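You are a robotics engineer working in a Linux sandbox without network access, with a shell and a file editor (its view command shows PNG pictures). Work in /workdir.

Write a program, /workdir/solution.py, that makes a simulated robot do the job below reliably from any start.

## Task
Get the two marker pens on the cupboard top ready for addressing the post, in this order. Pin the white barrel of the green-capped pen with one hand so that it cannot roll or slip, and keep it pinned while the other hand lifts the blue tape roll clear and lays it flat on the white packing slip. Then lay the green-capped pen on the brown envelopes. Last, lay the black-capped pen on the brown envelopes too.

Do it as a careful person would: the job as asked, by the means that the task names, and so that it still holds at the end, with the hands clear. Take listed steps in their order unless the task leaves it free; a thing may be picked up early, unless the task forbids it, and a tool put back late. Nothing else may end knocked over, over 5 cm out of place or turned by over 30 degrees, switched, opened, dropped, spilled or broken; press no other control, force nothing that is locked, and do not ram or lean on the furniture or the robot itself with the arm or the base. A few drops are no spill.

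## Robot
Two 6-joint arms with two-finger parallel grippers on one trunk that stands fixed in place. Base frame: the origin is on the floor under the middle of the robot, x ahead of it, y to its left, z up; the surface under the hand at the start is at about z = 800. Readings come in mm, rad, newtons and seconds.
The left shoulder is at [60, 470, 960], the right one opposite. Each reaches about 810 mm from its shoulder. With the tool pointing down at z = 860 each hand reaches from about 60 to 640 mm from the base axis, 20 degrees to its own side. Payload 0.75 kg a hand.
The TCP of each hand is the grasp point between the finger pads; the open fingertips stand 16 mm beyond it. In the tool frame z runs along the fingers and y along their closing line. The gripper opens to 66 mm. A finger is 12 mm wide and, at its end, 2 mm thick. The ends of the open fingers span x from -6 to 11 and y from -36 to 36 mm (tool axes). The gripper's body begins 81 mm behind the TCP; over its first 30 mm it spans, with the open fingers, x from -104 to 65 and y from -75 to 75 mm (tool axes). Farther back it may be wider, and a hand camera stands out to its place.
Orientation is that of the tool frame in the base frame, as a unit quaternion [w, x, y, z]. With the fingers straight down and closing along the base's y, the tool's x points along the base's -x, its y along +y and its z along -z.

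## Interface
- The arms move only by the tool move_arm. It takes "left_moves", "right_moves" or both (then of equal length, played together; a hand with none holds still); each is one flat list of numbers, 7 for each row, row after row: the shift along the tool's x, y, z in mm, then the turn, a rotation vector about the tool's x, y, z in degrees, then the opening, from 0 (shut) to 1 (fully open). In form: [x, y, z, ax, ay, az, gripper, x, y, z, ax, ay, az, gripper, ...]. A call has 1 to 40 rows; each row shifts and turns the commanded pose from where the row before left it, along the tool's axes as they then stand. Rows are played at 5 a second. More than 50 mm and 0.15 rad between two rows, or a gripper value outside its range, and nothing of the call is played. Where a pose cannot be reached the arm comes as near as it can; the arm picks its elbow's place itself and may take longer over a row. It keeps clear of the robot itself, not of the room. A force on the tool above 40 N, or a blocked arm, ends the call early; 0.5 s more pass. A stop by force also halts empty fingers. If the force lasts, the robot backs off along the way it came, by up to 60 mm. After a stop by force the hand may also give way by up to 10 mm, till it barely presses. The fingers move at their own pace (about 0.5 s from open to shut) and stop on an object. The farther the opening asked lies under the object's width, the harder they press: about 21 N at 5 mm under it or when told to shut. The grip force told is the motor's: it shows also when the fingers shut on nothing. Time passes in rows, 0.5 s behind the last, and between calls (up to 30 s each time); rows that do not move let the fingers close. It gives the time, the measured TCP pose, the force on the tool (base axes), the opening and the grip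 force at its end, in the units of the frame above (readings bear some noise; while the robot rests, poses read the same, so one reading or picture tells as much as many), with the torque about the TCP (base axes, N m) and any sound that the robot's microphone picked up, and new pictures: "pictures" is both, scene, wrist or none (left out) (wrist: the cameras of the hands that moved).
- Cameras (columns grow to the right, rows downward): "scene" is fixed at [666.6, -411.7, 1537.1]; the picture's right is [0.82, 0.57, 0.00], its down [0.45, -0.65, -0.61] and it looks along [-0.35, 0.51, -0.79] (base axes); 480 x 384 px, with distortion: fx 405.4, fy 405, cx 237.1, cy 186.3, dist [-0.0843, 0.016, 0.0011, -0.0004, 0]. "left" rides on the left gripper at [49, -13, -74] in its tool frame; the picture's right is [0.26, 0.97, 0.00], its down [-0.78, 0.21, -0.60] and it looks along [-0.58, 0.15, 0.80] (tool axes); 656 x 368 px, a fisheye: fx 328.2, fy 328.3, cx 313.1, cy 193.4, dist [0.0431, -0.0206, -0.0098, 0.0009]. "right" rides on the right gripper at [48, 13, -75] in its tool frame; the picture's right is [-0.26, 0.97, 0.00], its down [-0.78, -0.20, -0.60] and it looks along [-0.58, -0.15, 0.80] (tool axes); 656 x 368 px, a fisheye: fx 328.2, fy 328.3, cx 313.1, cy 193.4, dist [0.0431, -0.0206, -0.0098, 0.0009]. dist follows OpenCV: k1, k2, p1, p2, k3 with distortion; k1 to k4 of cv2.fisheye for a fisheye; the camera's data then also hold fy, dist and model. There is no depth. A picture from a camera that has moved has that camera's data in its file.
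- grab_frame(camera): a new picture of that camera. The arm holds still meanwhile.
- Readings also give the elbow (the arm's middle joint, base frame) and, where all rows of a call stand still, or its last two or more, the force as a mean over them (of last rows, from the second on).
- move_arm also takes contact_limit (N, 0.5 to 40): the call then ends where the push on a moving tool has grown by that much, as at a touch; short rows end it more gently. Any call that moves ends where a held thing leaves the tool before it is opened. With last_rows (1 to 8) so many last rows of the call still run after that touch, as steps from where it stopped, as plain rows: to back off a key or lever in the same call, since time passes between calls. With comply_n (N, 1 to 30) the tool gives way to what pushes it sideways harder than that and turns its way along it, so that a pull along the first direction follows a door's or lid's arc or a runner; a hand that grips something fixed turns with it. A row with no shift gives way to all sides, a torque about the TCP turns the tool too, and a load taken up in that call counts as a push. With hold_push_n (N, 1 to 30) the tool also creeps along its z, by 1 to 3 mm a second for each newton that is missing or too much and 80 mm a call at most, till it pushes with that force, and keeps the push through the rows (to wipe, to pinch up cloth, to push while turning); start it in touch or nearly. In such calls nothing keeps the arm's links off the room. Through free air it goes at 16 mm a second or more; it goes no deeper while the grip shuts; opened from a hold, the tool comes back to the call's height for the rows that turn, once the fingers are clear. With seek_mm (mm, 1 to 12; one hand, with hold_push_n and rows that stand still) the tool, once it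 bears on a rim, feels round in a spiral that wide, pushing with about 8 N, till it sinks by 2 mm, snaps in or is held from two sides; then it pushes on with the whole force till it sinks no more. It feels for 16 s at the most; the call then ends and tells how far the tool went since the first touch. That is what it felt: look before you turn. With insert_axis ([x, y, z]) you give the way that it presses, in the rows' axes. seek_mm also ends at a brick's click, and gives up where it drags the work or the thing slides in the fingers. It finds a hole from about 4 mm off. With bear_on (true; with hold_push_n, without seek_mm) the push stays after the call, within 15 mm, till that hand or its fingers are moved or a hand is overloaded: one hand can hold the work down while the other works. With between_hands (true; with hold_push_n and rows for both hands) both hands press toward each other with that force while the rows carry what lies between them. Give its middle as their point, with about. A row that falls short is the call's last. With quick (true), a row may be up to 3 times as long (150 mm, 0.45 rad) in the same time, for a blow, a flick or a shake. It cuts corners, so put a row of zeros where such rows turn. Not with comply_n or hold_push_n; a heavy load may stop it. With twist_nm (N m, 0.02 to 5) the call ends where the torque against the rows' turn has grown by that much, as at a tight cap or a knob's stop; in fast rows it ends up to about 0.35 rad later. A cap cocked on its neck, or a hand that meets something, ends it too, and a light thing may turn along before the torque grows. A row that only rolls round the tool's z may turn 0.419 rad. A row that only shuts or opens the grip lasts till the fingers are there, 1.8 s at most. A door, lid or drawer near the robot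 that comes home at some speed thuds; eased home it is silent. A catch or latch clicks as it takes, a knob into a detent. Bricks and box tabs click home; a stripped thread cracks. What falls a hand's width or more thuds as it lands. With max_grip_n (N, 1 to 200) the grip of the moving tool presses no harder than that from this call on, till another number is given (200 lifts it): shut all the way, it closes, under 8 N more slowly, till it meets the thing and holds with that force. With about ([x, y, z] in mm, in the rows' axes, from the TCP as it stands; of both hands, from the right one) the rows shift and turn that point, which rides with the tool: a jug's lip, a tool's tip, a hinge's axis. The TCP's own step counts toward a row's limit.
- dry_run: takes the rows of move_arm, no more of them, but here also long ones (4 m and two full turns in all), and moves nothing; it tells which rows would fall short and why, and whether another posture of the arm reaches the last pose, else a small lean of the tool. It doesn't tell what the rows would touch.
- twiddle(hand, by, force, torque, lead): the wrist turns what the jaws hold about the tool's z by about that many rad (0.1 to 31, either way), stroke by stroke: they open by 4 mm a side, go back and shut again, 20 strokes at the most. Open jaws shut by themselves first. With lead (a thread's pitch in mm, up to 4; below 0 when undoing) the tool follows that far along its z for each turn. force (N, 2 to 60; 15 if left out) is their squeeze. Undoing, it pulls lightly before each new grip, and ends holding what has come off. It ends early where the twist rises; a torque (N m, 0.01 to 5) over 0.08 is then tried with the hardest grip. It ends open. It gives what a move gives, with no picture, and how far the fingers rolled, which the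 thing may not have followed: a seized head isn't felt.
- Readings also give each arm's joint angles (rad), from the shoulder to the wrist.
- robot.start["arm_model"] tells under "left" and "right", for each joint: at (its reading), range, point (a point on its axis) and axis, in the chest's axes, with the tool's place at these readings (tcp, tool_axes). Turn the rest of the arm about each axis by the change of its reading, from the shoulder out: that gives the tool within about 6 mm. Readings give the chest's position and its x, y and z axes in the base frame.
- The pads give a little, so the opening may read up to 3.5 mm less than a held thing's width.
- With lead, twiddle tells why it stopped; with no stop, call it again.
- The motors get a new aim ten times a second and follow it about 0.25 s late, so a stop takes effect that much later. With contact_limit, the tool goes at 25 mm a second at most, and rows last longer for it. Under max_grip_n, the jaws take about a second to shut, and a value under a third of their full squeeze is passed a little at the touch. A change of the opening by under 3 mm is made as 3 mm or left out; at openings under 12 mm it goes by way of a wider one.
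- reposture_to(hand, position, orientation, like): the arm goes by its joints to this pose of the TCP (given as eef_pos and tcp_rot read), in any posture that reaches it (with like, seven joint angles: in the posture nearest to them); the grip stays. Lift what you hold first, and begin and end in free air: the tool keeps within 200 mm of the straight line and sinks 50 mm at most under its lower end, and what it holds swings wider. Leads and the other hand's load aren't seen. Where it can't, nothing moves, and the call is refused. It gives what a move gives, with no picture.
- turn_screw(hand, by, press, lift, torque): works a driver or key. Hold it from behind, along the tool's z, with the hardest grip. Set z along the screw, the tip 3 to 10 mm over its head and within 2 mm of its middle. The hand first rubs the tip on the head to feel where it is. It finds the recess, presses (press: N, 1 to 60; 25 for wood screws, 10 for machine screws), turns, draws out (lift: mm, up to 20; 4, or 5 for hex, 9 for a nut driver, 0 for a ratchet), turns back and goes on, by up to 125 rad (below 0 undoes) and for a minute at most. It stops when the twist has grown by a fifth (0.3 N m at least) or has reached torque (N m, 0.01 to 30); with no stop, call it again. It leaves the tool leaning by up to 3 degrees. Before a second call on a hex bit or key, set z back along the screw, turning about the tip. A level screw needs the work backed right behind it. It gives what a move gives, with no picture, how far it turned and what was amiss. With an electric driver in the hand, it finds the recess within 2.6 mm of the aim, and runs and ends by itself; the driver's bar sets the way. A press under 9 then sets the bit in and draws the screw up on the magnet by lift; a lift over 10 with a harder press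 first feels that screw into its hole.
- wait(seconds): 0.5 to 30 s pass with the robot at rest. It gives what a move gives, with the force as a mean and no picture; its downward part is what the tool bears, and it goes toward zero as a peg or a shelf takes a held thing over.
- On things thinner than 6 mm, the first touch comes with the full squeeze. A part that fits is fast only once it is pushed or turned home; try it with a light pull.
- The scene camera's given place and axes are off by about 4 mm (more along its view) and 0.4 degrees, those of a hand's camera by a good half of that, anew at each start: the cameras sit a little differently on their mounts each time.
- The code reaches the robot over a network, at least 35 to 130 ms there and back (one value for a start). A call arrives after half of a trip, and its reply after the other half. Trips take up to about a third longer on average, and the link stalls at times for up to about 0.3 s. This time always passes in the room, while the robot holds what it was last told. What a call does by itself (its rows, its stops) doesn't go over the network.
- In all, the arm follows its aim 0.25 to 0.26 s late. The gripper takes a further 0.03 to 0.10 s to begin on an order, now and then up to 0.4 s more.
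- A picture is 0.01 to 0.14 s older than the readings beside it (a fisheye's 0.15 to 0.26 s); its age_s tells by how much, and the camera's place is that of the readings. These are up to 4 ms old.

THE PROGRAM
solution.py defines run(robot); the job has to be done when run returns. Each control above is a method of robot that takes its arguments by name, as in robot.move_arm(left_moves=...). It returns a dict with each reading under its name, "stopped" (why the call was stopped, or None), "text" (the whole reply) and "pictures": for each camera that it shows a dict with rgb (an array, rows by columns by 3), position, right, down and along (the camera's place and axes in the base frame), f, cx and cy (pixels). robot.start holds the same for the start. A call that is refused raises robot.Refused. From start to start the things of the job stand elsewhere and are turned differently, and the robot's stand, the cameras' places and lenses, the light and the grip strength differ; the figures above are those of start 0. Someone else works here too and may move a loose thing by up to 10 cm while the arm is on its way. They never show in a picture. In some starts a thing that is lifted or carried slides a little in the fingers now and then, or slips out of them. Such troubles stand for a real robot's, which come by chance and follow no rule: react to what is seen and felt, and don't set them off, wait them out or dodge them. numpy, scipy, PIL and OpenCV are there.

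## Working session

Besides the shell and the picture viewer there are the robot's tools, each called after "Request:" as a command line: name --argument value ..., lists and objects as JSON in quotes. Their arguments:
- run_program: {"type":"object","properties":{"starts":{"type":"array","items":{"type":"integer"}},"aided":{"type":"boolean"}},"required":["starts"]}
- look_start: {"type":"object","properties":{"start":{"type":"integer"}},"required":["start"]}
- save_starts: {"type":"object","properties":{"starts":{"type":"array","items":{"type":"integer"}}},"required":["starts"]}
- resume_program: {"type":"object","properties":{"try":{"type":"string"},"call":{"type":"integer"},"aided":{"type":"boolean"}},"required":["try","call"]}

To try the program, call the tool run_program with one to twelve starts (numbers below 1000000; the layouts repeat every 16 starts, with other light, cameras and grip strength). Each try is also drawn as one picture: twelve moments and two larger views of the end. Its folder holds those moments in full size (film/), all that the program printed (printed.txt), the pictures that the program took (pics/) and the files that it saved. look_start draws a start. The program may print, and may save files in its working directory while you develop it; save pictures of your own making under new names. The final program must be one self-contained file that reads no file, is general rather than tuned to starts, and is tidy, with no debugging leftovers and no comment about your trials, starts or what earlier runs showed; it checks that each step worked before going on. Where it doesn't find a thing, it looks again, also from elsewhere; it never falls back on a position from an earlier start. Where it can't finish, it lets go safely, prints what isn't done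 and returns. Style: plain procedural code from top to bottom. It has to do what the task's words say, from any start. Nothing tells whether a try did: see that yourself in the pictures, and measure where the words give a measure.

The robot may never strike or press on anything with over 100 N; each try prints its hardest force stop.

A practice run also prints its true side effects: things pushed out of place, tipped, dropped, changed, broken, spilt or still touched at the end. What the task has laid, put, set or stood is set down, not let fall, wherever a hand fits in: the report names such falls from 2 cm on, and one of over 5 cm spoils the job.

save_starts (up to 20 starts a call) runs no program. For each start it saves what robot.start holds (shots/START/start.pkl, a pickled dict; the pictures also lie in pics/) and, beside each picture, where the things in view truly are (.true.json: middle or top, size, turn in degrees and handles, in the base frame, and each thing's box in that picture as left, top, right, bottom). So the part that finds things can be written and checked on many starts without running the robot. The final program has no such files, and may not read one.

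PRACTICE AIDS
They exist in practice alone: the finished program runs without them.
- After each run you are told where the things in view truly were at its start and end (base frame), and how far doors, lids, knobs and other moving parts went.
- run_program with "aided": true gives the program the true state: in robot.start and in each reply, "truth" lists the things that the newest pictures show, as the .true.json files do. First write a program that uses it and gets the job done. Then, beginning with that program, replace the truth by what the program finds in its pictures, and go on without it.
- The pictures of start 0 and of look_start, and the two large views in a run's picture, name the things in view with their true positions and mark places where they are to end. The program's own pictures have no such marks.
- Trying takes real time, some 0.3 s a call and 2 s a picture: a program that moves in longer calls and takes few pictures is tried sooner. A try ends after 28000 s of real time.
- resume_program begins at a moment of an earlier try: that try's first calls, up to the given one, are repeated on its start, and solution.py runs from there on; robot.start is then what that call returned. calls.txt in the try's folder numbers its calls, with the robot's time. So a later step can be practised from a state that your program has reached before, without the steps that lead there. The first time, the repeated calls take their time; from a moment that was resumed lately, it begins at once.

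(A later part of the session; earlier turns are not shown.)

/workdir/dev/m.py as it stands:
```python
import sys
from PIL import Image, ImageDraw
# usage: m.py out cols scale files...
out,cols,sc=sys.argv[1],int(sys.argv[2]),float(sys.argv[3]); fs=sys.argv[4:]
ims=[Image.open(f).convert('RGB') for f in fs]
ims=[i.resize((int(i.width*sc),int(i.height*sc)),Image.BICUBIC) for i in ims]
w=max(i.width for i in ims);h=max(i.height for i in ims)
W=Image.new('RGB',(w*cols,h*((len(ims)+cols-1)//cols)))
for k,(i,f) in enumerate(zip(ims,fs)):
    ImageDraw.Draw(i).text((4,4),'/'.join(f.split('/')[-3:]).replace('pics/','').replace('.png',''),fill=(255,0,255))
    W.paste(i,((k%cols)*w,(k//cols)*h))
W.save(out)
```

Request:
run_program --starts '[5020,5021,5022,5023,5024,5025,5026,5027,5032,5033,5034,5035]'

```text
start 5020: the program ran to its end; ended at 976 s after 673 calls; force stops 0; side effects: envelope bundle was pushed out of place; picture: runs/029_start5020/film.png
truly, at the start (base frame, mm): marker pen middle [400.0, 39.0, 809.0], turned 90.0 degrees; masking tape middle [401.0, 98.0, 822.0], turned -89.0 degrees; packing slip middle [415.0, 260.0, 800.0], turned 153.0 degrees; bundle of envelopes middle [557.0, -100.0, 807.0], turned 101.0 degrees; marker pen middle [601.0, 124.0, 809.0], turned -159.0 degrees; sponge middle [440.0, -300.0, 816.0]; packing tape roll middle [720.0, 356.0, 872.0], turned -90.0 degrees; right packing cupboard door middle [307.0, -153.0, 640.0], turned to 0.0 degrees (shut 0.0, open 108.0); left packing cupboard door middle [307.0, 393.0, 640.0], turned to 0.0 degrees (shut 0.0, open 108.0); packing tape roll middle [720.0, 356.0, 824.0], turned -90.0 degrees
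truly, at the end (base frame, mm): marker pen middle [486.0, -126.0, 822.0], turned 95.0 degrees; masking tape middle [409.0, 255.0, 813.0], turned -88.0 degrees; packing slip middle [415.0, 260.0, 800.0], turned 153.0 degrees; bundle of envelopes middle [506.0, -119.0, 807.0], turned 97.0 degrees; marker pen middle [541.0, -114.0, 823.0], turned 94.0 degrees; sponge middle [440.0, -300.0, 816.0]; right packing cupboard door middle [307.0, -153.0, 640.0], turned to 0.0 degrees (shut 0.0, open 108.0); left packing cupboard door middle [307.0, 393.0, 640.0], turned to 0.0 degrees (shut 0.0, open 108.0)
truly, parts that move: right packing cupboard door turns from 0 (shut) to 108 (open) degrees: 0 at the start, 0 to 0 on the way, 0 at the end; left packing cupboard door turns from 0 (shut) to 108 (open) degrees: 0 at the start, 0 to 0 on the way, 0 at the end; spray bottle trigger turns from 0 (shut) to 20 (open) degrees: -0 at the start, -0 to -0 on the way, -0 at the end
The green-capped pen no longer lies well on the envelopes.
All done.

start 5021: the program ran to its end; ended at 398 s after 301 calls; force stops 0; side effects: none; picture: runs/029_start5021/film.png
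truly, at the start (base frame, mm): marker pen middle [400.0, 39.0, 809.0], turned 90.0 degrees; masking tape middle [401.0, 98.0, 822.0], turned -89.0 degrees; packing slip middle [404.0, 377.0, 800.0], turned 35.0 degrees; bundle of envelopes middle [501.0, -139.0, 807.0], turned 3.0 degrees; marker pen middle [517.0, 103.0, 809.0], turned 76.0 degrees; sponge middle [440.0, -300.0, 816.0]; packing tape roll middle [720.0, 356.0, 872.0], turned -90.0 degrees; right packing cupboard door middle [307.0, -153.0, 640.0], turned to 0.0 degrees (shut 0.0, open 108.0)
truly, at the end (base frame, mm): marker pen middle [493.0, -164.0, 823.0], turned 5.0 degrees; masking tape middle [396.0, 382.0, 813.0], turned -91.0 degrees; packing slip middle [404.0, 377.0, 800.0], turned 35.0 degrees; bundle of envelopes middle [499.0, -141.0, 807.0], turned 3.0 degrees; marker pen middle [486.0, -117.0, 822.0], turned 5.0 degrees; sponge middle [440.0, -300.0, 816.0]; right packing cupboard door middle [307.0, -153.0, 640.0], turned to 0.0 degrees (shut 0.0, open 108.0); left packing cupboard door middle [307.0, 393.0, 640.0], turned to 0.0 degrees (shut 0.0, open 108.0)
truly, parts that move: right packing cupboard door turns from 0 (shut) to 108 (open) degrees: 0 at the start, 0 to 0 on the way, 0 at the end; left packing cupboard door turns from 0 (shut) to 108 (open) degrees: 0 at the start, 0 to 0 on the way, 0 at the end; spray bottle trigger turns from 0 (shut) to 20 (open) degrees: -0 at the start, -0 to -0 on the way, -0 at the end
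All done.

start 5022: the program ran to its end; ended at 341 s after 255 calls; force stops 2, the hardest at 40 N; side effects: none; picture: runs/029_start5022/film.png
truly, at the start (base frame, mm): marker pen middle [400.0, 39.0, 809.0], turned 90.0 degrees; masking tape middle [401.0, 98.0, 822.0], turned -89.0 degrees; packing slip middle [552.0, 288.0, 800.0], turned -149.0 degrees; bundle of envelopes middle [489.0, -127.0, 807.0], turned 176.0 degrees; marker pen middle [570.0, -10.0, 809.0], turned -24.0 degrees; sponge middle [440.0, -300.0, 816.0]; right packing cupboard door middle [307.0, -153.0, 640.0], turned to 0.0 degrees (shut 0.0, open 108.0); spray bottle trigger middle [680.0, -303.0, 1025.0], turned to -0.0 degrees (shut 0.0, open 20.0); spray bottle middle [680.0, -340.0, 935.0], turned -90.0 degrees
truly, at the end (base frame, mm): marker pen middle [470.0, -149.0, 823.0], turned -2.0 degrees; masking tape middle [548.0, 293.0, 813.0], turned -44.0 degrees; packing slip middle [553.0, 288.0, 800.0], turned -149.0 degrees; bundle of envelopes middle [489.0, -130.0, 807.0], turned 174.0 degrees; marker pen middle [468.0, -104.0, 823.0], turned -1.0 degrees; sponge middle [440.0, -300.0, 816.0]; right packing cupboard door middle [307.0, -153.0, 640.0], turned to 0.0 degrees (shut 0.0, open 108.0); left packing cupboard door middle [307.0, 393.0, 640.0], turned to 0.0 degrees (shut 0.0, open 108.0)
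truly, parts that move: right packing cupboard door turns from 0 (shut) to 108 (open) degrees: 0 at the start, 0 to 0 on the way, 0 at the end; spray bottle trigger turns from 0 (shut) to 20 (open) degrees: -0 at the start, -0 to -0 on the way, -0 at the end; left packing cupboard door turns from 0 (shut) to 108 (open) degrees: 0 at the start, 0 to 0 on the way, 0 at the end
All done.

start 5023: the program ran to its end; ended at 415 s after 298 calls; force stops 0; side effects: none; picture: runs/029_start5023/film.png
truly, at the start (base frame, mm): marker pen middle [450.0, 89.0, 809.0], turned 90.0 degrees; masking tape middle [451.0, 148.0, 822.0], turned -89.0 degrees; packing slip middle [570.0, 401.0, 800.0], turned -101.0 degrees; bundle of envelopes middle [510.0, -100.0, 807.0], turned 0.0 degrees; marker pen middle [601.0, 84.0, 809.0], turned 15.0 degrees; sponge middle [490.0, -250.0, 816.0]; right packing cupboard door middle [357.0, -103.0, 640.0], turned to 0.0 degrees (shut 0.0, open 108.0); spray bottle trigger middle [730.0, -253.0, 1025.0], turned to -0.0 degrees (shut 0.0, open 20.0); left packing cupboard door middle [357.0, 443.0, 640.0], turned to 0.0 degrees (shut 0.0, open 108.0)
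truly, at the end (base frame, mm): marker pen middle [507.0, -128.0, 823.0], turned -2.0 degrees; masking tape middle [570.0, 410.0, 813.0], turned -9.0 degrees; packing slip middle [570.0, 401.0, 800.0], turned -101.0 degrees; bundle of envelopes middle [511.0, -100.0, 807.0], turned 0.0 degrees; marker pen middle [520.0, -88.0, 823.0], turned 0.0 degrees; sponge middle [490.0, -250.0, 816.0]; right packing cupboard door middle [357.0, -103.0, 640.0], turned to 0.0 degrees (shut 0.0, open 108.0)
truly, parts that move: right packing cupboard door turns from 0 (shut) to 108 (open) degrees: 0 at the start, 0 to 0 on the way, 0 at the end; spray bottle trigger turns from 0 (shut) to 20 (open) degrees: -0 at the start, -0 to -0 on the way, -0 at the end; left packing cupboard door turns from 0 (shut) to 108 (open) degrees: 0 at the start, 0 to 0 on the way, 0 at the end
All done.

start 5024: the program ran to its end; ended at 400 s after 297 calls; force stops 0; side effects: none; picture: runs/029_start5024/film.png
truly, at the start (base frame, mm): marker pen middle [400.0, 39.0, 809.0], turned 90.0 degrees; masking tape middle [401.0, 98.0, 822.0], turned -89.0 degrees; packing slip middle [554.0, 229.0, 800.0], turned 1.0 degrees; bundle of envelopes middle [429.0, -128.0, 807.0], turned -7.0 degrees; marker pen middle [619.0, -43.0, 809.0], turned 101.0 degrees; sponge middle [440.0, -300.0, 816.0]; right packing cupboard door middle [307.0, -153.0, 640.0], turned to 0.0 degrees (shut 0.0, open 108.0); spray bottle trigger middle [680.0, -303.0, 1025.0], turned to -0.0 degrees (shut 0.0, open 20.0); spray bottle middle [680.0, -340.0, 935.0], turned -90.0 degrees; left packing cupboard door middle [307.0, 393.0, 640.0], turned to 0.0 degrees (shut 0.0, open 108.0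)
truly, at the end (base frame, mm): marker pen middle [425.0, -150.0, 823.0], turned 171.0 degrees; masking tape middle [556.0, 231.0, 813.0], turned -19.0 degrees; packing slip middle [555.0, 229.0, 800.0], turned 1.0 degrees; bundle of envelopes middle [425.0, -131.0, 807.0], turned -7.0 degrees; marker pen middle [420.0, -108.0, 824.0], turned -7.0 degrees; sponge middle [440.0, -300.0, 816.0]; right packing cupboard door middle [307.0, -153.0, 640.0], turned to 0.0 degrees (shut 0.0, open 108.0); left packing cupboard door middle [307.0, 393.0, 640.0], turned to 0.0 degrees (shut 0.0, open 108.0)
truly, parts that move: right packing cupboard door turns from 0 (shut) to 108 (open) degrees: 0 at the start, 0 to 0 on the way, 0 at the end; spray bottle trigger turns from 0 (shut) to 20 (open) degrees: -0 at the start, -0 to -0 on the way, -0 at the end; left packing cupboard door turns from 0 (shut) to 108 (open) degrees: 0 at the start, 0 to 0 on the way, 0 at the end
All done.

start 5025: the program ran to its end; ended at 505 s after 359 calls; force stops 0; side effects: none; picture: runs/029_start5025/film.png
truly, at the start (base frame, mm): marker pen middle [450.0, 89.0, 809.0], turned 90.0 degrees; masking tape middle [451.0, 148.0, 822.0], turned -89.0 degrees; packing slip middle [557.0, 381.0, 800.0], turned 127.0 degrees; bundle of envelopes middle [510.0, -100.0, 807.0], turned 0.0 degrees; marker pen middle [602.0, 55.0, 809.0], turned -91.0 degrees; sponge middle [490.0, -250.0, 816.0]; right packing cupboard door middle [357.0, -103.0, 640.0], turned to 0.0 degrees (shut 0.0, open 108.0); spray bottle trigger middle [730.0, -253.0, 1025.0], turned to -0.0 degrees (shut 0.0, open 20.0)
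truly, at the end (base frame, mm): marker pen middle [487.0, -108.0, 823.0], turned -3.0 degrees; masking tape middle [556.0, 380.0, 813.0], turned -29.0 degrees; packing slip middle [558.0, 381.0, 800.0], turned 127.0 degrees; bundle of envelopes middle [509.0, -102.0, 807.0], turned 0.0 degrees; marker pen middle [499.0, -61.0, 823.0], turned -178.0 degrees; sponge middle [490.0, -250.0, 816.0]; right packing cupboard door middle [357.0, -103.0, 640.0], turned to 0.0 degrees (shut 0.0, open 108.0)
truly, parts that move: right packing cupboard door turns from 0 (shut) to 108 (open) degrees: 0 at the start, 0 to 0 on the way, 0 at the end; spray bottle trigger turns from 0 (shut) to 20 (open) degrees: -0 at the start, -0 to -0 on the way, -0 at the end; left packing cupboard door turns from 0 (shut) to 108 (open) degrees: 0 at the start, 0 to 0 on the way, 0 at the end
All done.

start 5026: the program ran to its end; ended at 405 s after 305 calls; force stops 0; side effects: none; picture: runs/029_start5026/film.png
truly, at the start (base frame, mm): marker pen middle [400.0, 39.0, 809.0], turned 90.0 degrees; masking tape middle [401.0, 98.0, 822.0], turned -89.0 degrees; packing slip middle [476.0, 228.0, 800.0], turned -49.0 degrees; bundle of envelopes middle [445.0, -166.0, 807.0], turned 2.0 degrees; marker pen middle [604.0, 99.0, 809.0], turned -98.0 degrees; sponge middle [440.0, -300.0, 816.0]; right packing cupboard door middle [307.0, -153.0, 640.0], turned to 0.0 degrees (shut 0.0, open 108.0); spray bottle trigger middle [680.0, -303.0, 1025.0], turned to -0.0 degrees (shut 0.0, open 20.0); spray bottle middle [680.0, -340.0, 935.0], turned -90.0 degrees
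truly, at the end (base frame, mm): marker pen middle [440.0, -182.0, 823.0], turned 8.0 degrees; masking tape middle [471.0, 231.0, 813.0], turned -76.0 degrees; packing slip middle [477.0, 227.0, 800.0], turned -49.0 degrees; bundle of envelopes middle [445.0, -166.0, 807.0], turned 2.0 degrees; marker pen middle [440.0, -142.0, 823.0], turned 3.0 degrees; sponge middle [440.0, -300.0, 816.0]; right packing cupboard door middle [307.0, -153.0, 640.0], turned to 0.0 degrees (shut 0.0, open 108.0); left packing cupboard door middle [307.0, 393.0, 640.0], turned to 0.0 degrees (shut 0.0, open 108.0)
truly, parts that move: right packing cupboard door turns from 0 (shut) to 108 (open) degrees: 0 at the start, 0 to 0 on the way, 0 at the end; spray bottle trigger turns from 0 (shut) to 20 (open) degrees: -0 at the start, -0 to -0 on the way, -0 at the end; left packing cupboard door turns from 0 (shut) to 108 (open) degrees: 0 at the start, 0 to 0 on the way, 0 at the end
All done.

start 5027: the program ran to its end; ended at 383 s after 288 calls; force stops 0; side effects: none; picture: runs/029_start5027/film.png
truly, at the start (base frame, mm): marker pen middle [400.0, 39.0, 809.0], turned 90.0 degrees; masking tape middle [400.0, 98.0, 823.0], turned -90.0 degrees; packing slip middle [432.0, 218.0, 800.0], turned -31.0 degrees; bundle of envelopes middle [456.0, -165.0, 807.0], turned 3.0 degrees; marker pen middle [573.0, 52.0, 809.0], turned -7.0 degrees; sponge middle [440.0, -300.0, 816.0]; spray bottle trigger middle [680.0, -303.0, 1025.0], turned to -0.0 degrees (shut 0.0, open 20.0); right packing cupboard door middle [307.0, -153.0, 640.0], turned to 0.0 degrees (shut 0.0, open 108.0); left packing cupboard door middle [307.0, 393.0, 640.0], turned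 to 0.0 degrees (shut 0.0, open 108.0); packing tape roll middle [720.0, 356.0, 872.0], turned -90.0 degrees; spray bottle middle [680.0, -340.0, 935.0], turned -90.0 degrees
truly, at the end (base frame, mm): marker pen middle [452.0, -193.0, 823.0], turned 8.0 degrees; masking tape middle [435.0, 217.0, 813.0], turned -86.0 degrees; packing slip middle [432.0, 218.0, 800.0], turned -30.0 degrees; bundle of envelopes middle [456.0, -165.0, 807.0], turned 3.0 degrees; marker pen middle [453.0, -150.0, 823.0], turned 5.0 degrees; sponge middle [440.0, -300.0, 816.0]; right packing cupboard door middle [307.0, -153.0, 640.0], turned to 0.0 degrees (shut 0.0, open 108.0); left packing cupboard door middle [307.0, 393.0, 640.0], turned to 0.0 degrees (shut 0.0, open 108.0)
truly, parts that move: spray bottle trigger turns from 0 (shut) to 20 (open) degrees: -0 at the start, -0 to -0 on the way, -0 at the end; right packing cupboard door turns from 0 (shut) to 108 (open) degrees: 0 at the start, 0 to 0 on the way, 0 at the end; left packing cupboard door turns from 0 (shut) to 108 (open) degrees: 0 at the start, 0 to 0 on the way, 0 at the end
All done.

start 5032: the program ran to its end; ended at 412 s after 297 calls; force stops 0; side effects: none; picture: runs/029_start5032/film.png
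truly, at the start (base frame, mm): marker pen middle [400.0, 39.0, 809.0], turned 90.0 degrees; masking tape middle [401.0, 98.0, 822.0], turned -89.0 degrees; packing slip middle [533.0, 216.0, 800.0], turned 46.0 degrees; bundle of envelopes middle [436.0, -144.0, 807.0], turned 180.0 degrees; marker pen middle [600.0, -5.0, 809.0], turned 149.0 degrees; sponge middle [440.0, -300.0, 816.0]; spray bottle trigger middle [680.0, -303.0, 1025.0], turned to -0.0 degrees (shut 0.0, open 20.0); right packing cupboard door middle [307.0, -153.0, 640.0], turned to 0.0 degrees (shut 0.0, open 108.0); spray bottle middle [680.0, -340.0, 935.0], turned -90.0 degrees
truly, at the end (base frame, mm): marker pen middle [436.0, -167.0, 823.0], turned -3.0 degrees; masking tape middle [529.0, 221.0, 813.0], turned -57.0 degrees; packing slip middle [533.0, 216.0, 800.0], turned 46.0 degrees; bundle of envelopes middle [436.0, -144.0, 807.0], turned 180.0 degrees; marker pen middle [446.0, -116.0, 823.0], turned -179.0 degrees; sponge middle [440.0, -300.0, 816.0]; right packing cupboard door middle [307.0, -153.0, 640.0], turned to 0.0 degrees (shut 0.0, open 108.0); left packing cupboard door middle [307.0, 393.0, 640.0], turned to 0.0 degrees (shut 0.0, open 108.0)
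truly, parts that move: spray bottle trigger turns from 0 (shut) to 20 (open) degrees: -0 at the start, -0 to -0 on the way, -0 at the end; right packing cupboard door turns from 0 (shut) to 108 (open) degrees: 0 at the start, 0 to 0 on the way, 0 at the end; left packing cupboard door turns from 0 (shut) to 108 (open) degrees: 0 at the start, 0 to 0 on the way, 0 at the end
All done.

start 5033: the program ran to its end; ended at 312 s after 230 calls; force stops 0; side effects: none; picture: runs/029_start5033/film.png
truly, at the start (base frame, mm): marker pen middle [450.0, -111.0, 809.0], turned 90.0 degrees; masking tape middle [451.0, -52.0, 822.0], turned -89.0 degrees; packing slip middle [463.0, 152.0, 800.0], turned -20.0 degrees; bundle of envelopes middle [500.0, -291.0, 807.0], turned -169.0 degrees; marker pen middle [707.0, -172.0, 809.0], turned -21.0 degrees; sponge middle [490.0, -450.0, 816.0]; left packing cupboard door middle [357.0, 243.0, 640.0], turned to 0.0 degrees (shut 0.0, open 108.0); right packing cupboard door middle [357.0, -303.0, 640.0], turned to 0.0 degrees (shut 0.0, open 108.0); spray bottle trigger middle [730.0, -453.0, 1025.0], turned to -0.0 degrees (shut 0.0, open 20.0)
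truly, at the end (base frame, mm): marker pen middle [497.0, -311.0, 823.0], turned 10.0 degrees; masking tape middle [463.0, 151.0, 813.0], turned -82.0 degrees; packing slip middle [463.0, 152.0, 800.0], turned -20.0 degrees; bundle of envelopes middle [500.0, -291.0, 807.0], turned -169.0 degrees; marker pen middle [496.0, -267.0, 823.0], turned 12.0 degrees; left packing cupboard door middle [357.0, 243.0, 640.0], turned to 0.0 degrees (shut 0.0, open 108.0); right packing cupboard door middle [357.0, -303.0, 640.0], turned to 0.0 degrees (shut 0.0, open 108.0); sponge middle [490.0, -450.0, 816.0]
truly, parts that move: left packing cupboard door turns from 0 (shut) to 108 (open) degrees: 0 at the start, 0 to 0 on the way, 0 at the end; right packing cupboard door turns from 0 (shut) to 108 (open) degrees: 0 at the start, 0 to 0 on the way, 0 at the end; spray bottle trigger turns from 0 (shut) to 20 (open) degrees: -0 at the start, -0 to -0 on the way, -0 at the end
All done.

start 5034: the program ran to its end; ended at 334 s after 242 calls; force stops 0; side effects: none; picture: runs/029_start5034/film.png
truly, at the start (base frame, mm): marker pen middle [450.0, -111.0, 809.0], turned 90.0 degrees; masking tape middle [451.0, -52.0, 822.0], turned -89.0 degrees; packing slip middle [553.0, 216.0, 800.0], turned 107.0 degrees; bundle of envelopes middle [499.0, -303.0, 807.0], turned -171.0 degrees; marker pen middle [679.0, -133.0, 809.0], turned 51.0 degrees; left packing cupboard door middle [357.0, 243.0, 640.0], turned to 0.0 degrees (shut 0.0, open 108.0); sponge middle [490.0, -450.0, 816.0]
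truly, at the end (base frame, mm): marker pen middle [493.0, -321.0, 822.0], turned 7.0 degrees; masking tape middle [559.0, 225.0, 813.0], turned -87.0 degrees; packing slip middle [555.0, 216.0, 800.0], turned 107.0 degrees; bundle of envelopes middle [497.0, -300.0, 807.0], turned -171.0 degrees; marker pen middle [481.0, -283.0, 823.0], turned 11.0 degrees; left packing cupboard door middle [357.0, 243.0, 640.0], turned to 0.0 degrees (shut 0.0, open 108.0); sponge middle [490.0, -450.0, 816.0]; right packing cupboard door middle [357.0, -303.0, 640.0], turned to 0.0 degrees (shut 0.0, open 108.0)
truly, parts that move: left packing cupboard door turns from 0 (shut) to 108 (open) degrees: 0 at the start, 0 to 0 on the way, 0 at the end; right packing cupboard door turns from 0 (shut) to 108 (open) degrees: 0 at the start, 0 to 0 on the way, 0 at the end
All done.

start 5035: the program ran to its end; ended at 397 s after 294 calls; force stops 0; side effects: none; picture: runs/029_start5035/film.png
truly, at the start (base frame, mm): marker pen middle [400.0, -11.0, 809.0], turned 90.0 degrees; masking tape middle [401.0, 48.0, 822.0], turned -89.0 degrees; packing slip middle [521.0, 252.0, 800.0], turned 67.0 degrees; bundle of envelopes middle [536.0, -141.0, 807.0], turned -108.0 degrees; marker pen middle [534.0, 60.0, 809.0], turned -63.0 degrees; sponge middle [440.0, -350.0, 816.0]; right packing cupboard door middle [307.0, -203.0, 640.0], turned to 0.0 degrees (shut 0.0, open 108.0); spray bottle trigger middle [680.0, -353.0, 1025.0], turned to -0.0 degrees (shut 0.0, open 20.0)
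truly, at the end (base frame, mm): marker pen middle [516.0, -136.0, 823.0], turned 74.0 degrees; masking tape middle [520.0, 263.0, 813.0], turned -54.0 degrees; packing slip middle [520.0, 252.0, 800.0], turned 67.0 degrees; bundle of envelopes middle [536.0, -141.0, 807.0], turned -108.0 degrees; marker pen middle [556.0, -151.0, 823.0], turned -108.0 degrees; sponge middle [440.0, -350.0, 816.0]; right packing cupboard door middle [307.0, -203.0, 640.0], turned to 0.0 degrees (shut 0.0, open 108.0); left packing cupboard door middle [307.0, 343.0, 640.0], turned to 0.0 degrees (shut 0.0, open 108.0)
truly, parts that move: right packing cupboard door turns from 0 (shut) to 108 (open) degrees: 0 at the start, 0 to 0 on the way, 0 at the end; spray bottle trigger turns from 0 (shut) to 20 (open) degrees: -0 at the start, -0 to -0 on the way, -0 at the end; left packing cupboard door turns from 0 (shut) to 108 (open) degrees: 0 at the start, 0 to 0 on the way, 0 at the end
All done.
```

```bash
cd /workdir; cmp dev/sol.py solution.py && echo plain; for s in 5020 5022 5025; do echo $s $(ls runs/029_start$s/pics | grep png | sed 's/.png//; s/_scene/s/; s/_right/R/; s/_left/L/' | tr '\n' ' '); done; P=runs/029_start5020/pics; python dev/m.py dev/v.png 5 0.42 $(ls $P/*_right.png | sort | awk -F/ '{n=$NF+0; if(n>120) print}' | head -30)
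```

```text
plain
5020 000L 000R 000s 003s 004s 005s 006s 007s 013R 023R 049L 056L 077s 100L 105s 106s 122s 123s 127R 132R 139R 172s 193R 202L 207L 266R 273R 303s 323R 327s 332R 337R 347R 398R 402s 406R 412R 417R 467R 472R 477R 529R 532R 541R 570s 589R 593s 598R 602R 611R 640s 659R 663R 672R 721R 725s
5022 000L 000R 000s 003s 004s 005s 006s 007s 012R 022R 050L 058L 079s 103L 108s 109s 124s 125s 129R 135R 143R 175s 198R 209L 215L 222L 226s 230R 236R 265s 286R 290s
5025 000L 000R 000s 008s 009s 010s 011s 012s 017R 023R 050L 057L 081s 104L 109s 110s 126s 127s 131R 137R 146L 151L 207R 214R 245s 265R 270R 278L 282L 340R 346R 378s 398R 402s
```

View /workdir/dev/v.png

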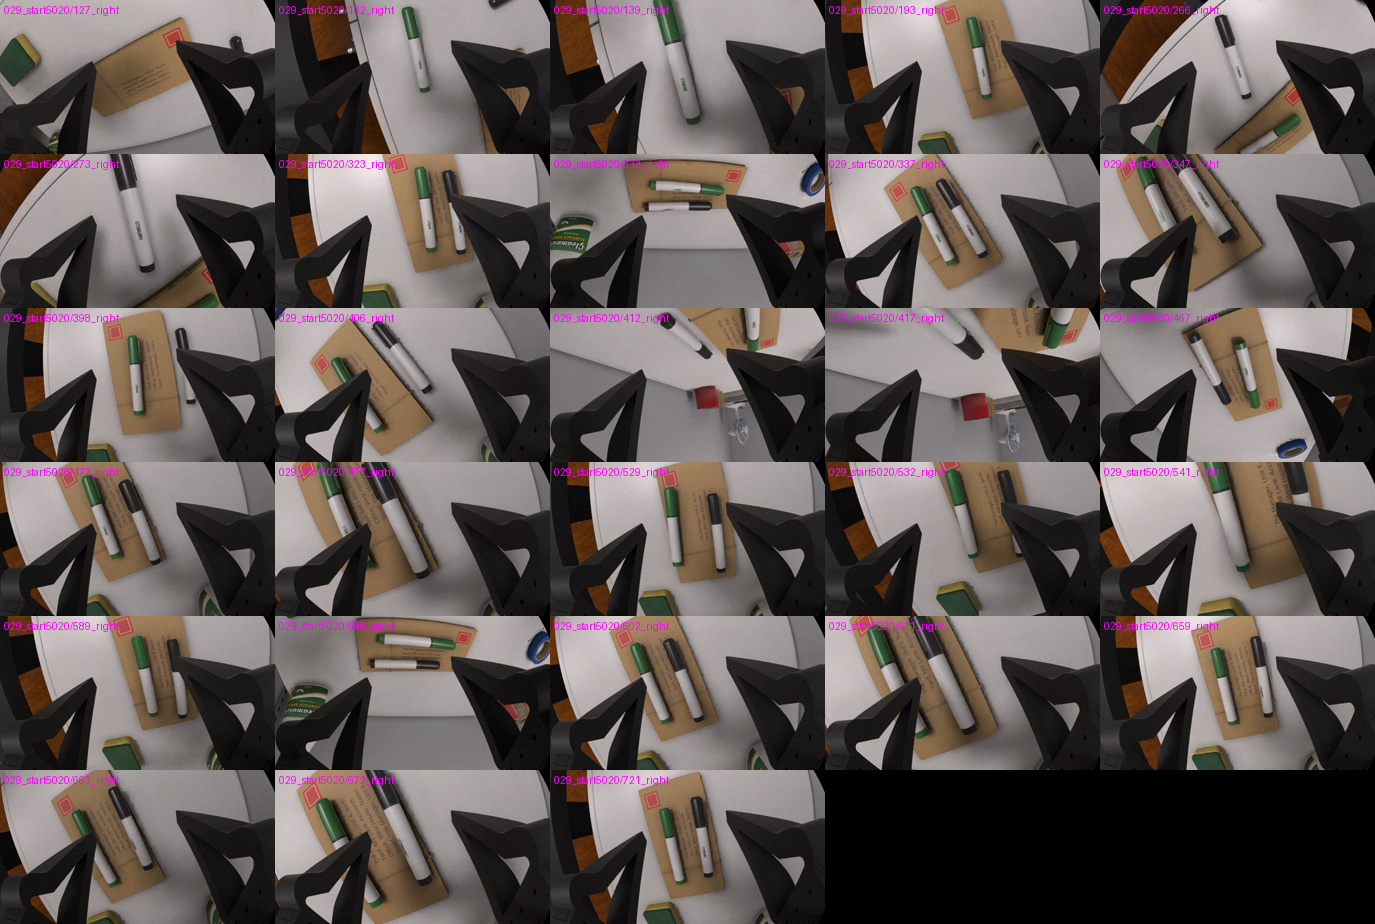

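```bash
cd /workdir && ls && ls runs 2>/dev/null | tail -20; sed -n 1,420p dev/sol.py
```

```text
dev
pics
runs
shots
solution.py
start0
027_start5013
027_start5014
027_start5015
027_start5016
027_start5017
027_start5018
027_start5019
028_start4016
029_start5020
029_start5021
029_start5022
029_start5023
029_start5024
029_start5025
029_start5026
029_start5027
029_start5032
029_start5033
029_start5034
029_start5035
"""Pins the green-capped pen, lays the tape roll on the packing slip, then lays both pens on the envelopes.

Lengths are in mm and angles in rad, in the base frame. A tool pose is a point p and a matrix R of its axes.
The scene camera tells roughly where a thing is. A hand's camera guides the last stretch, since it shares the
errors of the hand's readings, and heights are found by touch.
"""
import itertools
from types import SimpleNamespace

import cv2
import numpy as np
from scipy.optimize import minimize
from scipy.spatial.transform import Rotation

STEPS = ('pin the green-capped pen', 'lay the tape roll on the packing slip',
         'lay the green-capped pen on the envelopes', 'lay the black-capped pen on the envelopes')
UP = np.array([0., 0., 1.])

# The cupboard top and the things. A pen's own x runs from its plug to its cap.
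TOP = 800.
WORKSPACE = np.array([[300., -460.], [750., 600.]])
PENS = ('green', 'black')
LABEL = {'green': 'green-capped pen', 'black': 'black-capped pen', 'tape': 'tape roll',
         'slip': 'packing slip', 'envelopes': 'bundle of envelopes'}
PEN_HALF, PEN_RADIUS, CAP_FROM, PLUG_TO = 67.5, 9., 19., -60.
TAPE_OUTER, TAPE_BLUE, TAPE_INNER = 56., 41., 38.
PROPPED = 10.  # how much higher the tape's middle is while it leans on the pen
HEIGHT = {'green': 18., 'black': 18., 'tape': 25., 'slip': 0., 'envelopes': 14.}
OUTLINE = {'green': (58.5, 0., 9.), 'black': (58.5, 0., 9.), 'tape': (0., 0., TAPE_OUTER),
           'slip': (52.5, 74., 0.), 'envelopes': (112., 57., 0.)}  # half length, half width, rounding

# Seeing.
CELL = 2.  # of the top views
LIFTS = (-8., 4., 16.)  # heights at which a thing is sought in a hand's pictures, as the hand's own is uncertain
SAME = 35.  # two cameras' sightings of a thing differ by less than this unless it has moved
SURE = {'green': 0.66, 'black': 0.64, 'tape': 0.5, 'slip': 0.42, 'envelopes': 0.5}  # least score of a find
DOUBT = 0.1  # what a place's score loses each time that the thing was sought there in vain

# The robot.
SHOULDER = {'left': np.array([60., 470., 960.]), 'right': np.array([60., -470., 960.])}
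OTHER = {'left': 'right', 'right': 'left'}
UPPER_ARM, FOREARM, WRIST_TO_TCP = 306., 300., 200.
EASY_REACH, FULL_REACH = 587., 596.  # from shoulder to wrist
TIPS = np.array([2.5, 0., 16.])  # between the fingertips, in the tool frame
SIGHT = {'left': np.array([-0.45, 0.13, 0.88]), 'right': np.array([-0.45, -0.13, 0.88])}  # from camera to tips
OPEN, AROUND, NARROW = 66., 46., 32.  # openings of the fingers
HAND = np.array([[[-4, 23, 0], [9, 27, 16]], [[-4, -27, 0], [9, -23, 16]],  # boxes in the tool frame: the fingertips
                 [[-12, -40, -81], [16, 40, -15]], [[-30, -75, -111], [30, 75, -81]],  # the fingers and their rail
                 [[-35, -35, -230], [35, 35, -81]], [[30, -30, -115], [68, 30, -68]],  # the wrist and the camera
                 [[-115, -32, -150], [-35, 32, -85]]], float)  # the housing opposite the camera
HAND_POINTS = np.array([point for low, high in HAND for point in itertools.product(*np.linspace(low, high, 3).T)])

# Handling.
BITE = 6.5  # how far the fingertips reach below the middle of what they grip
GAP = 4.5  # between the fingertips and what a gripped pen lies on
NEAR, CARRY, TRAVEL = 30., 46., 160.  # how high a hand is for the last look, with a load, and on a long way
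ATTEMPTS = 10


class Unfinished(Exception):
    """A step cannot be done; the message says why."""


# ---------------------------------------------------------------- geometry

def turn(axis, angle=1.):
    return cv2.Rodrigues(np.asarray(axis, float) * angle)[0]


def level(angle):
    return np.array([np.cos(angle), np.sin(angle), 0.])


def bearing(vector):
    return np.arctan2(vector[1], vector[0])


def wrap(angle):
    return (angle + np.pi) % (2 * np.pi) - np.pi


def apart(a, b):
    return np.hypot(a[0] - b[0], a[1] - b[1])


def place(centre, yaw=0., **more):
    """Where a thing lies or is to lie. 'afar' marks the scene camera's sightings; 'roll' is the tool's in laying it."""
    usual = {'lean': np.eye(3), 'afar': False, 'roll': 0.}
    return SimpleNamespace(centre=np.array(centre, float), yaw=yaw, **{**usual, **more})


def outside(name, thing, points):
    """How far points lie outside a thing's outline, seen from above (negative inside)."""
    length, width, rounding = OUTLINE[name]
    beyond = abs((points - thing.centre) @ turn(UP, thing.yaw))[..., :2] - (length, width)
    return np.linalg.norm(np.maximum(beyond, 0), axis=-1) + np.minimum(beyond.max(-1), 0) - rounding


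def pen_axis(pen):
    return pen.centre + np.outer(np.linspace(-PEN_HALF, PEN_HALF, 9), level(pen.yaw))


def change(name, before, after):
    """How far a thing has shifted and turned between two sightings, as a length."""
    period = 2 * np.pi if name in PENS else np.pi
    turned = abs((after.yaw - before.yaw + period / 2) % period - period / 2)
    return apart(before.centre, after.centre) + (0 if name in ('tape', 'slip') else PEN_HALF * turned)


# ---------------------------------------------------------------- pictures

def project(picture, points):
    """The pixels at which points appear."""
    axes = np.array([picture['right'], picture['down'], picture['along']])
    x, y, z = np.moveaxis((points - picture['position']) @ axes.T, -1, 0)
    k = picture['dist']
    off_axis = np.hypot(x, y) + 1e-9
    angle = np.arctan2(off_axis, z)
    if picture['model'] == 'fisheye':
        angle = np.minimum(angle, 1.3)
        radius = angle * np.polyval([k[3], k[2], k[1], k[0], 1], angle ** 2)
    else:
        slope = np.tan(np.minimum(angle, 0.9))
        radius = slope * np.polyval([k[4], k[1], k[0], 1], slope ** 2)
    return np.stack([picture['cx'] + picture['f'] * radius * x / off_axis,
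                     picture['cy'] + picture['fy'] * radius * y / off_axis], -1).astype(np.float32)


def soft(value, width):
    return np.clip(value / width, -1, 1).astype(np.float32)


def disc(radius):
    return cv2.getStructuringElement(cv2.MORPH_ELLIPSE, (2 * radius + 1, 2 * radius + 1))


def patches(mask, least_area, margin):
    """The large connected patches of a mask, widened by a margin."""
    _, labels, stats, _ = cv2.connectedComponentsWithStats(mask.astype(np.uint8))
    large = mask & (stats[labels, cv2.CC_STAT_AREA] > least_area)
    return cv2.dilate(large.astype(np.uint8), disc(margin)) > 0


def colours(picture, name):
    """Maps from -1 to 1 of the colours in a picture, and 'clear': 0 where something may hide the named thing."""
    rgb = cv2.GaussianBlur(picture['rgb'].astype(np.float32), (0, 0), 0.6) + 4
    light = rgb.mean(2)
    grey = rgb.min(2) > 0.7 * rgb.max(2)
    rgb /= np.median(rgb[grey & (light > np.percentile(light[grey], 70))], axis=0)
    light = rgb.mean(2)
    r, g, b = np.moveaxis(np.log(rgb), -1, 0)
    tint = np.ptp([r, g, b], axis=0)
    maps = {'green': soft(np.minimum(g - r, g - b) - 0.11, 0.07),
            'blue': soft(np.minimum(b - r - 0.28, b - g - 0.12), 0.1),
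            'brown': soft(np.minimum.reduce([r - b - 0.27, 0.85 - r + b, 2 * (r - g) - 0.1]), 0.1),
            'grey': soft(0.25 - tint, 0.06),
            'black': np.minimum(soft(0.46 - light, 0.14), soft(0.22 - tint, 0.06)),
            'white': np.minimum(soft(light - 0.46, 0.14), soft(0.15 - tint, 0.06)),
            'tone': np.log(light)}
    scale = min(2.3, picture['f'] / abs(picture['position'][2] - TOP))
    dark = cv2.morphologyEx((maps['black'] > 0.3).astype(np.uint8), cv2.MORPH_OPEN, disc(1)) > 0
    hidden = patches(dark, 2200 * scale ** 2, 2)
    if name != 'tape':
        hidden |= patches(maps['blue'] > 0, 600 * scale ** 2, int(4 * scale) + 1)
    maps['clear'] = (~hidden).astype(np.float32)
    return maps


def pattern(name, u, v):
    """What a thing looks like from above: (colour, weight, region) in its own coordinates u and v."""
    def box(u0, u1, v0, v1):
        return (u0 <= u) & (u <= u1) & (v0 <= v) & (v <= v1)

    def band(inner, outer):
        beyond = np.maximum(abs(u) - OUTLINE[name][0], abs(v) - OUTLINE[name][1])
        return (inner <= beyond) & (beyond <= outer)

    if name == 'tape':
        r = np.hypot(u, v)
        return [('blue', 0.6, (r > TAPE_BLUE + 2) & (r < TAPE_OUTER - 2)),
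                ('blue', -0.25, (r > 25) & (r < TAPE_INNER)), ('blue', -0.15, (r > 66) & (r < 85))]
    if name == 'envelopes':
        return [('brown', 0.25, band(-60, -10)), ('brown', 0.4, band(-10, 0)), ('brown', -0.35, band(0, 12))]
    if name == 'slip':
        heading = box(-43, 43, 58, 66) | box(-43, 43, 41, 47)
        return [('tone', 0.35, band(-6, 0)), ('tone', -0.4, band(0, 7)), ('tone', -0.25, heading)]
    return [(name, 0.4, box(CAP_FROM + 1, PEN_HALF - 1, -7, 7)), (name, 0.2, box(-PEN_HALF, PLUG_TO, -6, 6)),
            ('white', 0.15, box(PLUG_TO + 4, CAP_FROM - 6, -6, 6)),
            (name, -0.25, box(-85, 85, -22, 22) & ~box(-74, 74, -13, 13))]


def top_view(picture, maps, name, points):
    """The colour maps laid on a level grid of points; 0 wherever they tell nothing about the named thing."""
    pixels = project(picture, points)
    view = {key: cv2.remap(value, pixels, None, cv2.INTER_LINEAR) for key, value in maps.items()}
    clear = view['clear']
    if name == 'green':
        green = cv2.morphologyEx((view['green'] > 0).astype(np.uint8), cv2.MORPH_CLOSE, disc(3)) > 0
        clear = clear * ~patches(green, 2600 / CELL ** 2, 2)
    if name == 'black':  # small or glossy parts are only darker than what lies round them
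        darker = cv2.morphologyEx(view['tone'], cv2.MORPH_BLACKHAT, disc(9))
        view['black'] = np.maximum(view['black'], np.minimum(soft(darker - 0.38, 0.2), view['grey']))
    if name == 'slip':
        clear = clear * (view['white'] > 0)
        around = cv2.GaussianBlur(view['tone'] * clear, (0, 0), 4) / (cv2.GaussianBlur(clear, (0, 0), 4) + 1e-3)
        view['tone'] = soft(view['tone'] - around, 0.025)
    return {key: value * clear for key, value in view.items()}


def search(picture, name, near=None, radius=170., lifts=(0.,), yaws=None, doubted=()):
    """The best match of a thing's pattern in a picture, with its score (1 at most).

    It is sought within a radius of a point or else anywhere, raised off the top by each of the lifts.
    Each doubted point lowers the score around it.
    """
    maps = colours(picture, name)
    half = 126. if name == 'envelopes' else 96.
    low, high = WORKSPACE if near is None else (near[:2] - radius, near[:2] + radius)
    x, y = np.meshgrid(*[np.arange(a - half, b + half, CELL) for a, b in zip(low, high)], indexing='ij')
    allowed = (x > WORKSPACE[0, 0]) & (x < WORKSPACE[1, 0]) & (y > WORKSPACE[0, 1]) & (y < WORKSPACE[1, 1])
    if near is not None:
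        allowed &= np.hypot(x - near[0], y - near[1]) < radius
    handicap = 2. * ~allowed + sum(DOUBT * (np.hypot(x - point[0], y - point[1]) < 60) for point in doubted)
    face = TOP + (PEN_RADIUS if name in PENS else HEIGHT[name])
    views = [top_view(picture, maps, name, np.dstack([x, y, np.full_like(x, face + lift)])) for lift in lifts]
    dx, dy = np.meshgrid(*[np.arange(-half, half + 1, CELL)] * 2, indexing='ij')
    if yaws is None:
        yaws = np.radians(np.arange(0, {'tape': 1, 'envelopes': 180}.get(name, 360), 4))
    best = place(UP, score=-1.)
    for yaw in yaws:
        kernels = {}
        c, s = np.cos(yaw), np.sin(yaw)
        for colour, weight, region in pattern(name, c * dx + s * dy, c * dy - s * dx):
            kernels[colour] = kernels.get(colour, 0) + np.float32(weight * region / region.sum())
        for lift, view in zip(lifts, views):
            score = sum(cv2.filter2D(view[colour], -1, kernel) for colour, kernel in kernels.items()) - handicap
            at = np.unravel_index(score.argmax(), score.shape)
            if score[at] > best.score:
                best = place([x[at], y[at], TOP + lift + HEIGHT[name] / 2], yaw, score=float(score[at]))
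    return best


def solids(name):
    """The convex parts of a pen or the tape as points in its own frame, each with the weight of its colour."""
    around = np.linspace(0, 2 * np.pi, 36, endpoint=False)

    def rod(radius, *ends):
        return np.array([[radius * np.cos(a), radius * np.sin(a), end] for end in ends for a in around])

    if name == 'tape':
        half = HEIGHT[name] / 2
        return [(1, rod(TAPE_OUTER, -half, half)), (0, rod(TAPE_BLUE, half))]
    return [(1, rod(PEN_RADIUS - 0.5, CAP_FROM, PEN_HALF)[:, ::-1]),
            (0, rod(PEN_RADIUS - 1, PLUG_TO, CAP_FROM)[:, ::-1]),
            (2, rod(PEN_RADIUS - 1, -PEN_HALF, PLUG_TO)[:, ::-1])]


def fit(picture, name, guess):
    """Shifts and turns a pen or the tape till it covers its colour in a close picture.

    The result's 'agreement' runs up to 1 when all that shows of it has the right colour.
    """
    maps = colours(picture, name)
    colour = maps['blue' if name == 'tape' else name] * maps['clear']
    sight = guess.centre - picture['position']
    distance = np.linalg.norm(sight)
    area = (4000 if name == 'tape' else 1100) * (picture['f'] / distance) ** 2
    parts = solids(name)

    def moved(q):
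        centre = guess.centre + 4 * np.array([q[0], q[1], 0]) + 8 * q[2] * sight / distance
        if name == 'tape':
            return place(centre, lean=turn([q[3], q[4], 0], 0.08))
        return place(centre, guess.yaw + 0.05 * q[3])

    def drawn(thing):
        axes = thing.lean @ turn(UP, thing.yaw)
        placed = [(weight, thing.centre + points @ axes.T) for weight, points in parts]
        canvas = np.zeros(colour.shape, np.float32)
        for weight, points in sorted(placed, key=lambda part: -np.linalg.norm(part[1].mean(0) - picture['position'])):
            outline = np.round(16 * cv2.convexHull(project(picture, points))).astype(np.int32)
            cv2.fillConvexPoly(canvas, outline, weight, shift=4)
        return canvas

    def misfit(q):
        return 0.003 * q @ q - np.vdot(drawn(moved(q)), colour) / area

    q = np.zeros(5)
    for size in (1.5, 0.5):
        options = {'initial_simplex': q + size * np.eye(6, 5), 'xatol': 0.05, 'fatol': 1e-3, 'maxfev': 300}
        q = minimize(misfit, q, method='Nelder-Mead', options=options).x
    thing = moved(q)
    canvas = drawn(thing)
    thing.agreement = np.vdot(canvas, colour) / (np.vdot(canvas, maps['clear']) + 0.05 * area)
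    return thing


# ---------------------------------------------------------------- the arms

def tool_axes(heading, pitch=0., roll=0.):
    """Fingers down with the camera's side toward the heading; a positive pitch leans the wrist away from it."""
    return turn(UP, heading) @ turn([1, 0, 0], roll) @ turn([0, 1, 0], -pitch) * [1, -1, -1]


def posture(hand, p, R):
    """The arm at a tool pose: its stretch and azimuth, and the wrist's swivel, bend and twist."""
    arm = p - WRIST_TO_TCP * R[:, 2] - SHOULDER[hand]
    stretch, azimuth = np.linalg.norm(arm), bearing(arm)
    droop = np.arccos(min(1., (stretch ** 2 + FOREARM ** 2 - UPPER_ARM ** 2) / (2 * stretch * FOREARM)))
    rise = np.arcsin(arm[2] / stretch) - droop
    forearm = level(azimuth) * np.cos(rise) + UP * np.sin(rise)
    hinge = np.cross(forearm, R[:, 2])
    return SimpleNamespace(stretch=stretch, azimuth=azimuth, bend=np.arccos(np.clip(forearm @ R[:, 2], -1, 1)),
                           swivel=np.arctan2(hinge[2] / np.cos(rise), hinge @ level(azimuth + np.pi / 2)),
                           twist=np.arctan2(hinge @ R[:, 0], hinge @ R[:, 1]))


def tool_angles(hand, p, R):
    """Heading, pitch and roll, the heading counted so that turning between two of them stays in the wrist's range."""
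    heading, roll, pitch = Rotation.from_matrix(R * [1, -1, -1]).as_euler('ZXY')
    arm = posture(hand, p, R)
    about = arm.azimuth - arm.twist + np.pi
    return np.array([about + wrap(heading - about), -pitch, roll])


def within_reach(hand, p, R):
    """The point p, drawn in toward the shoulder as far as the arm needs."""
    arm = p - WRIST_TO_TCP * R[:, 2] - SHOULDER[hand]
    excess = np.hypot(arm[0], arm[1]) - np.sqrt(FULL_REACH ** 2 - arm[2] ** 2)
    return p - max(0., excess) * level(bearing(arm))


def pose(bot, hand):
    w, x, y, z = bot.last[hand + '_tcp_rot']
    return np.array(bot.last[hand + '_eef_pos'], float), Rotation.from_quat([x, y, z, w]).as_matrix()


def holding(bot, hand):
    return bot.opening[hand] == 0 and 9 < bot.last[hand + '_width'] < 24


def play(bot, hand, rows, **options):
    """Plays rows of six numbers with the hand's present opening; False if they were stopped."""
    for first in range(0, len(rows), 40):
        moves = [float(value) for row in rows[first:first + 40] for value in (*row, bot.opening[hand] / OPEN)]
        bot.last = bot.robot.move_arm(**{hand + '_moves': moves}, **options)
        if bot.last['stopped']:
            return False
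    return True


def grip(bot, hand, opening):
    bot.opening[hand] = opening
    play(bot, hand, np.zeros((4, 6)))


def glide(bot, hand, p, R, step=25.):
    """One move from where the tool is read to a pose; the soft joints leave it somewhat short."""
    p0, R0 = here, axes = pose(bot, hand)
    angles0, angles1 = tool_angles(hand, p0, R0), tool_angles(hand, p, R)
    count = 1 + int(max(np.linalg.norm(p - p0) / step, abs(angles1 - angles0).sum() / 0.11))
    rows = []
    for share in np.arange(1, count + 1) / count:
        next_axes = tool_axes(*(angles0 + share * (angles1 - angles0)))
        shift = within_reach(hand, p0 + share * (p - p0), next_axes) - here
        shift *= min(1., 48 / (np.linalg.norm(shift) + 1e-9))
        rows.append([*axes.T @ shift, *Rotation.from_matrix(axes.T @ next_axes).as_rotvec(degrees=True)])
        here, axes = here + shift, next_axes
    return play(bot, hand, rows)


def go(bot, hand, p, R, tolerance=5., step=25.):
    """Glides to a pose till the readings are there."""
    p = within_reach(hand, p, R)
    for _ in range(4):
        glide(bot, hand, p, R, step)
        if np.linalg.norm(pose(bot, hand)[0] - p) < tolerance:
            break
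    if np.linalg.norm(pose(bot, hand)[0] - p) > tolerance + 30:
        raise Unfinished(f'the {hand} arm is blocked')


def creep(bot, hand, p, R):
    """Goes straight up or down to a pose in short steps, keeping to the line; False if something is in the way."""
    sense = np.sign(p[2] - pose(bot, hand)[0][2])
    for _ in range(30):
        here = pose(bot, hand)[0]
        way = sense * (p[2] - here[2])
        if way < (1 if sense < 0 else 4):
            return True
        shift = (p - here) * [1, 1, 0] + sense * min(10., 0.6 * way + 1) * UP
        if sense < 0 and way < 10:
            # Drawing in reverses the shoulder, whose friction then lets the tool sag.
            outward = level(posture(hand, here, R).azimuth)
            shift -= min(0., shift @ outward + 0.7) * outward
        free = glide(bot, hand, here + shift, R, 6.) and bot.last[hand + '_contact_force'][2] < 18
        if sense < 0 and not free:
            return False
    return False


def press_down(bot, hand, force, **options):
    """Lets the tool sink till it bears on something with a light force, and tells its height there."""
    for _ in range(4):
        before, R = pose(bot, hand)
        play(bot, hand, np.zeros((20, 6)), hold_push_n=force, insert_axis=(R.T @ -UP).tolist(), **options)
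        if before[2] - pose(bot, hand)[0][2] < 1:
            break
    return pose(bot, hand)[0][2]


def on_free_side(bot, hand, point, distance):
    """The point, shifted if need be to the hand's own side of the pinning hand, by that distance at least."""
    if bot.pinning != OTHER[hand]:
        return point
    side = np.array([0., np.sign(SHOULDER[hand][1]), 0.])
    return point + side * max(0., distance - side @ (point - pose(bot, bot.pinning)[0]))


def travel(bot, hand, p, R):
```

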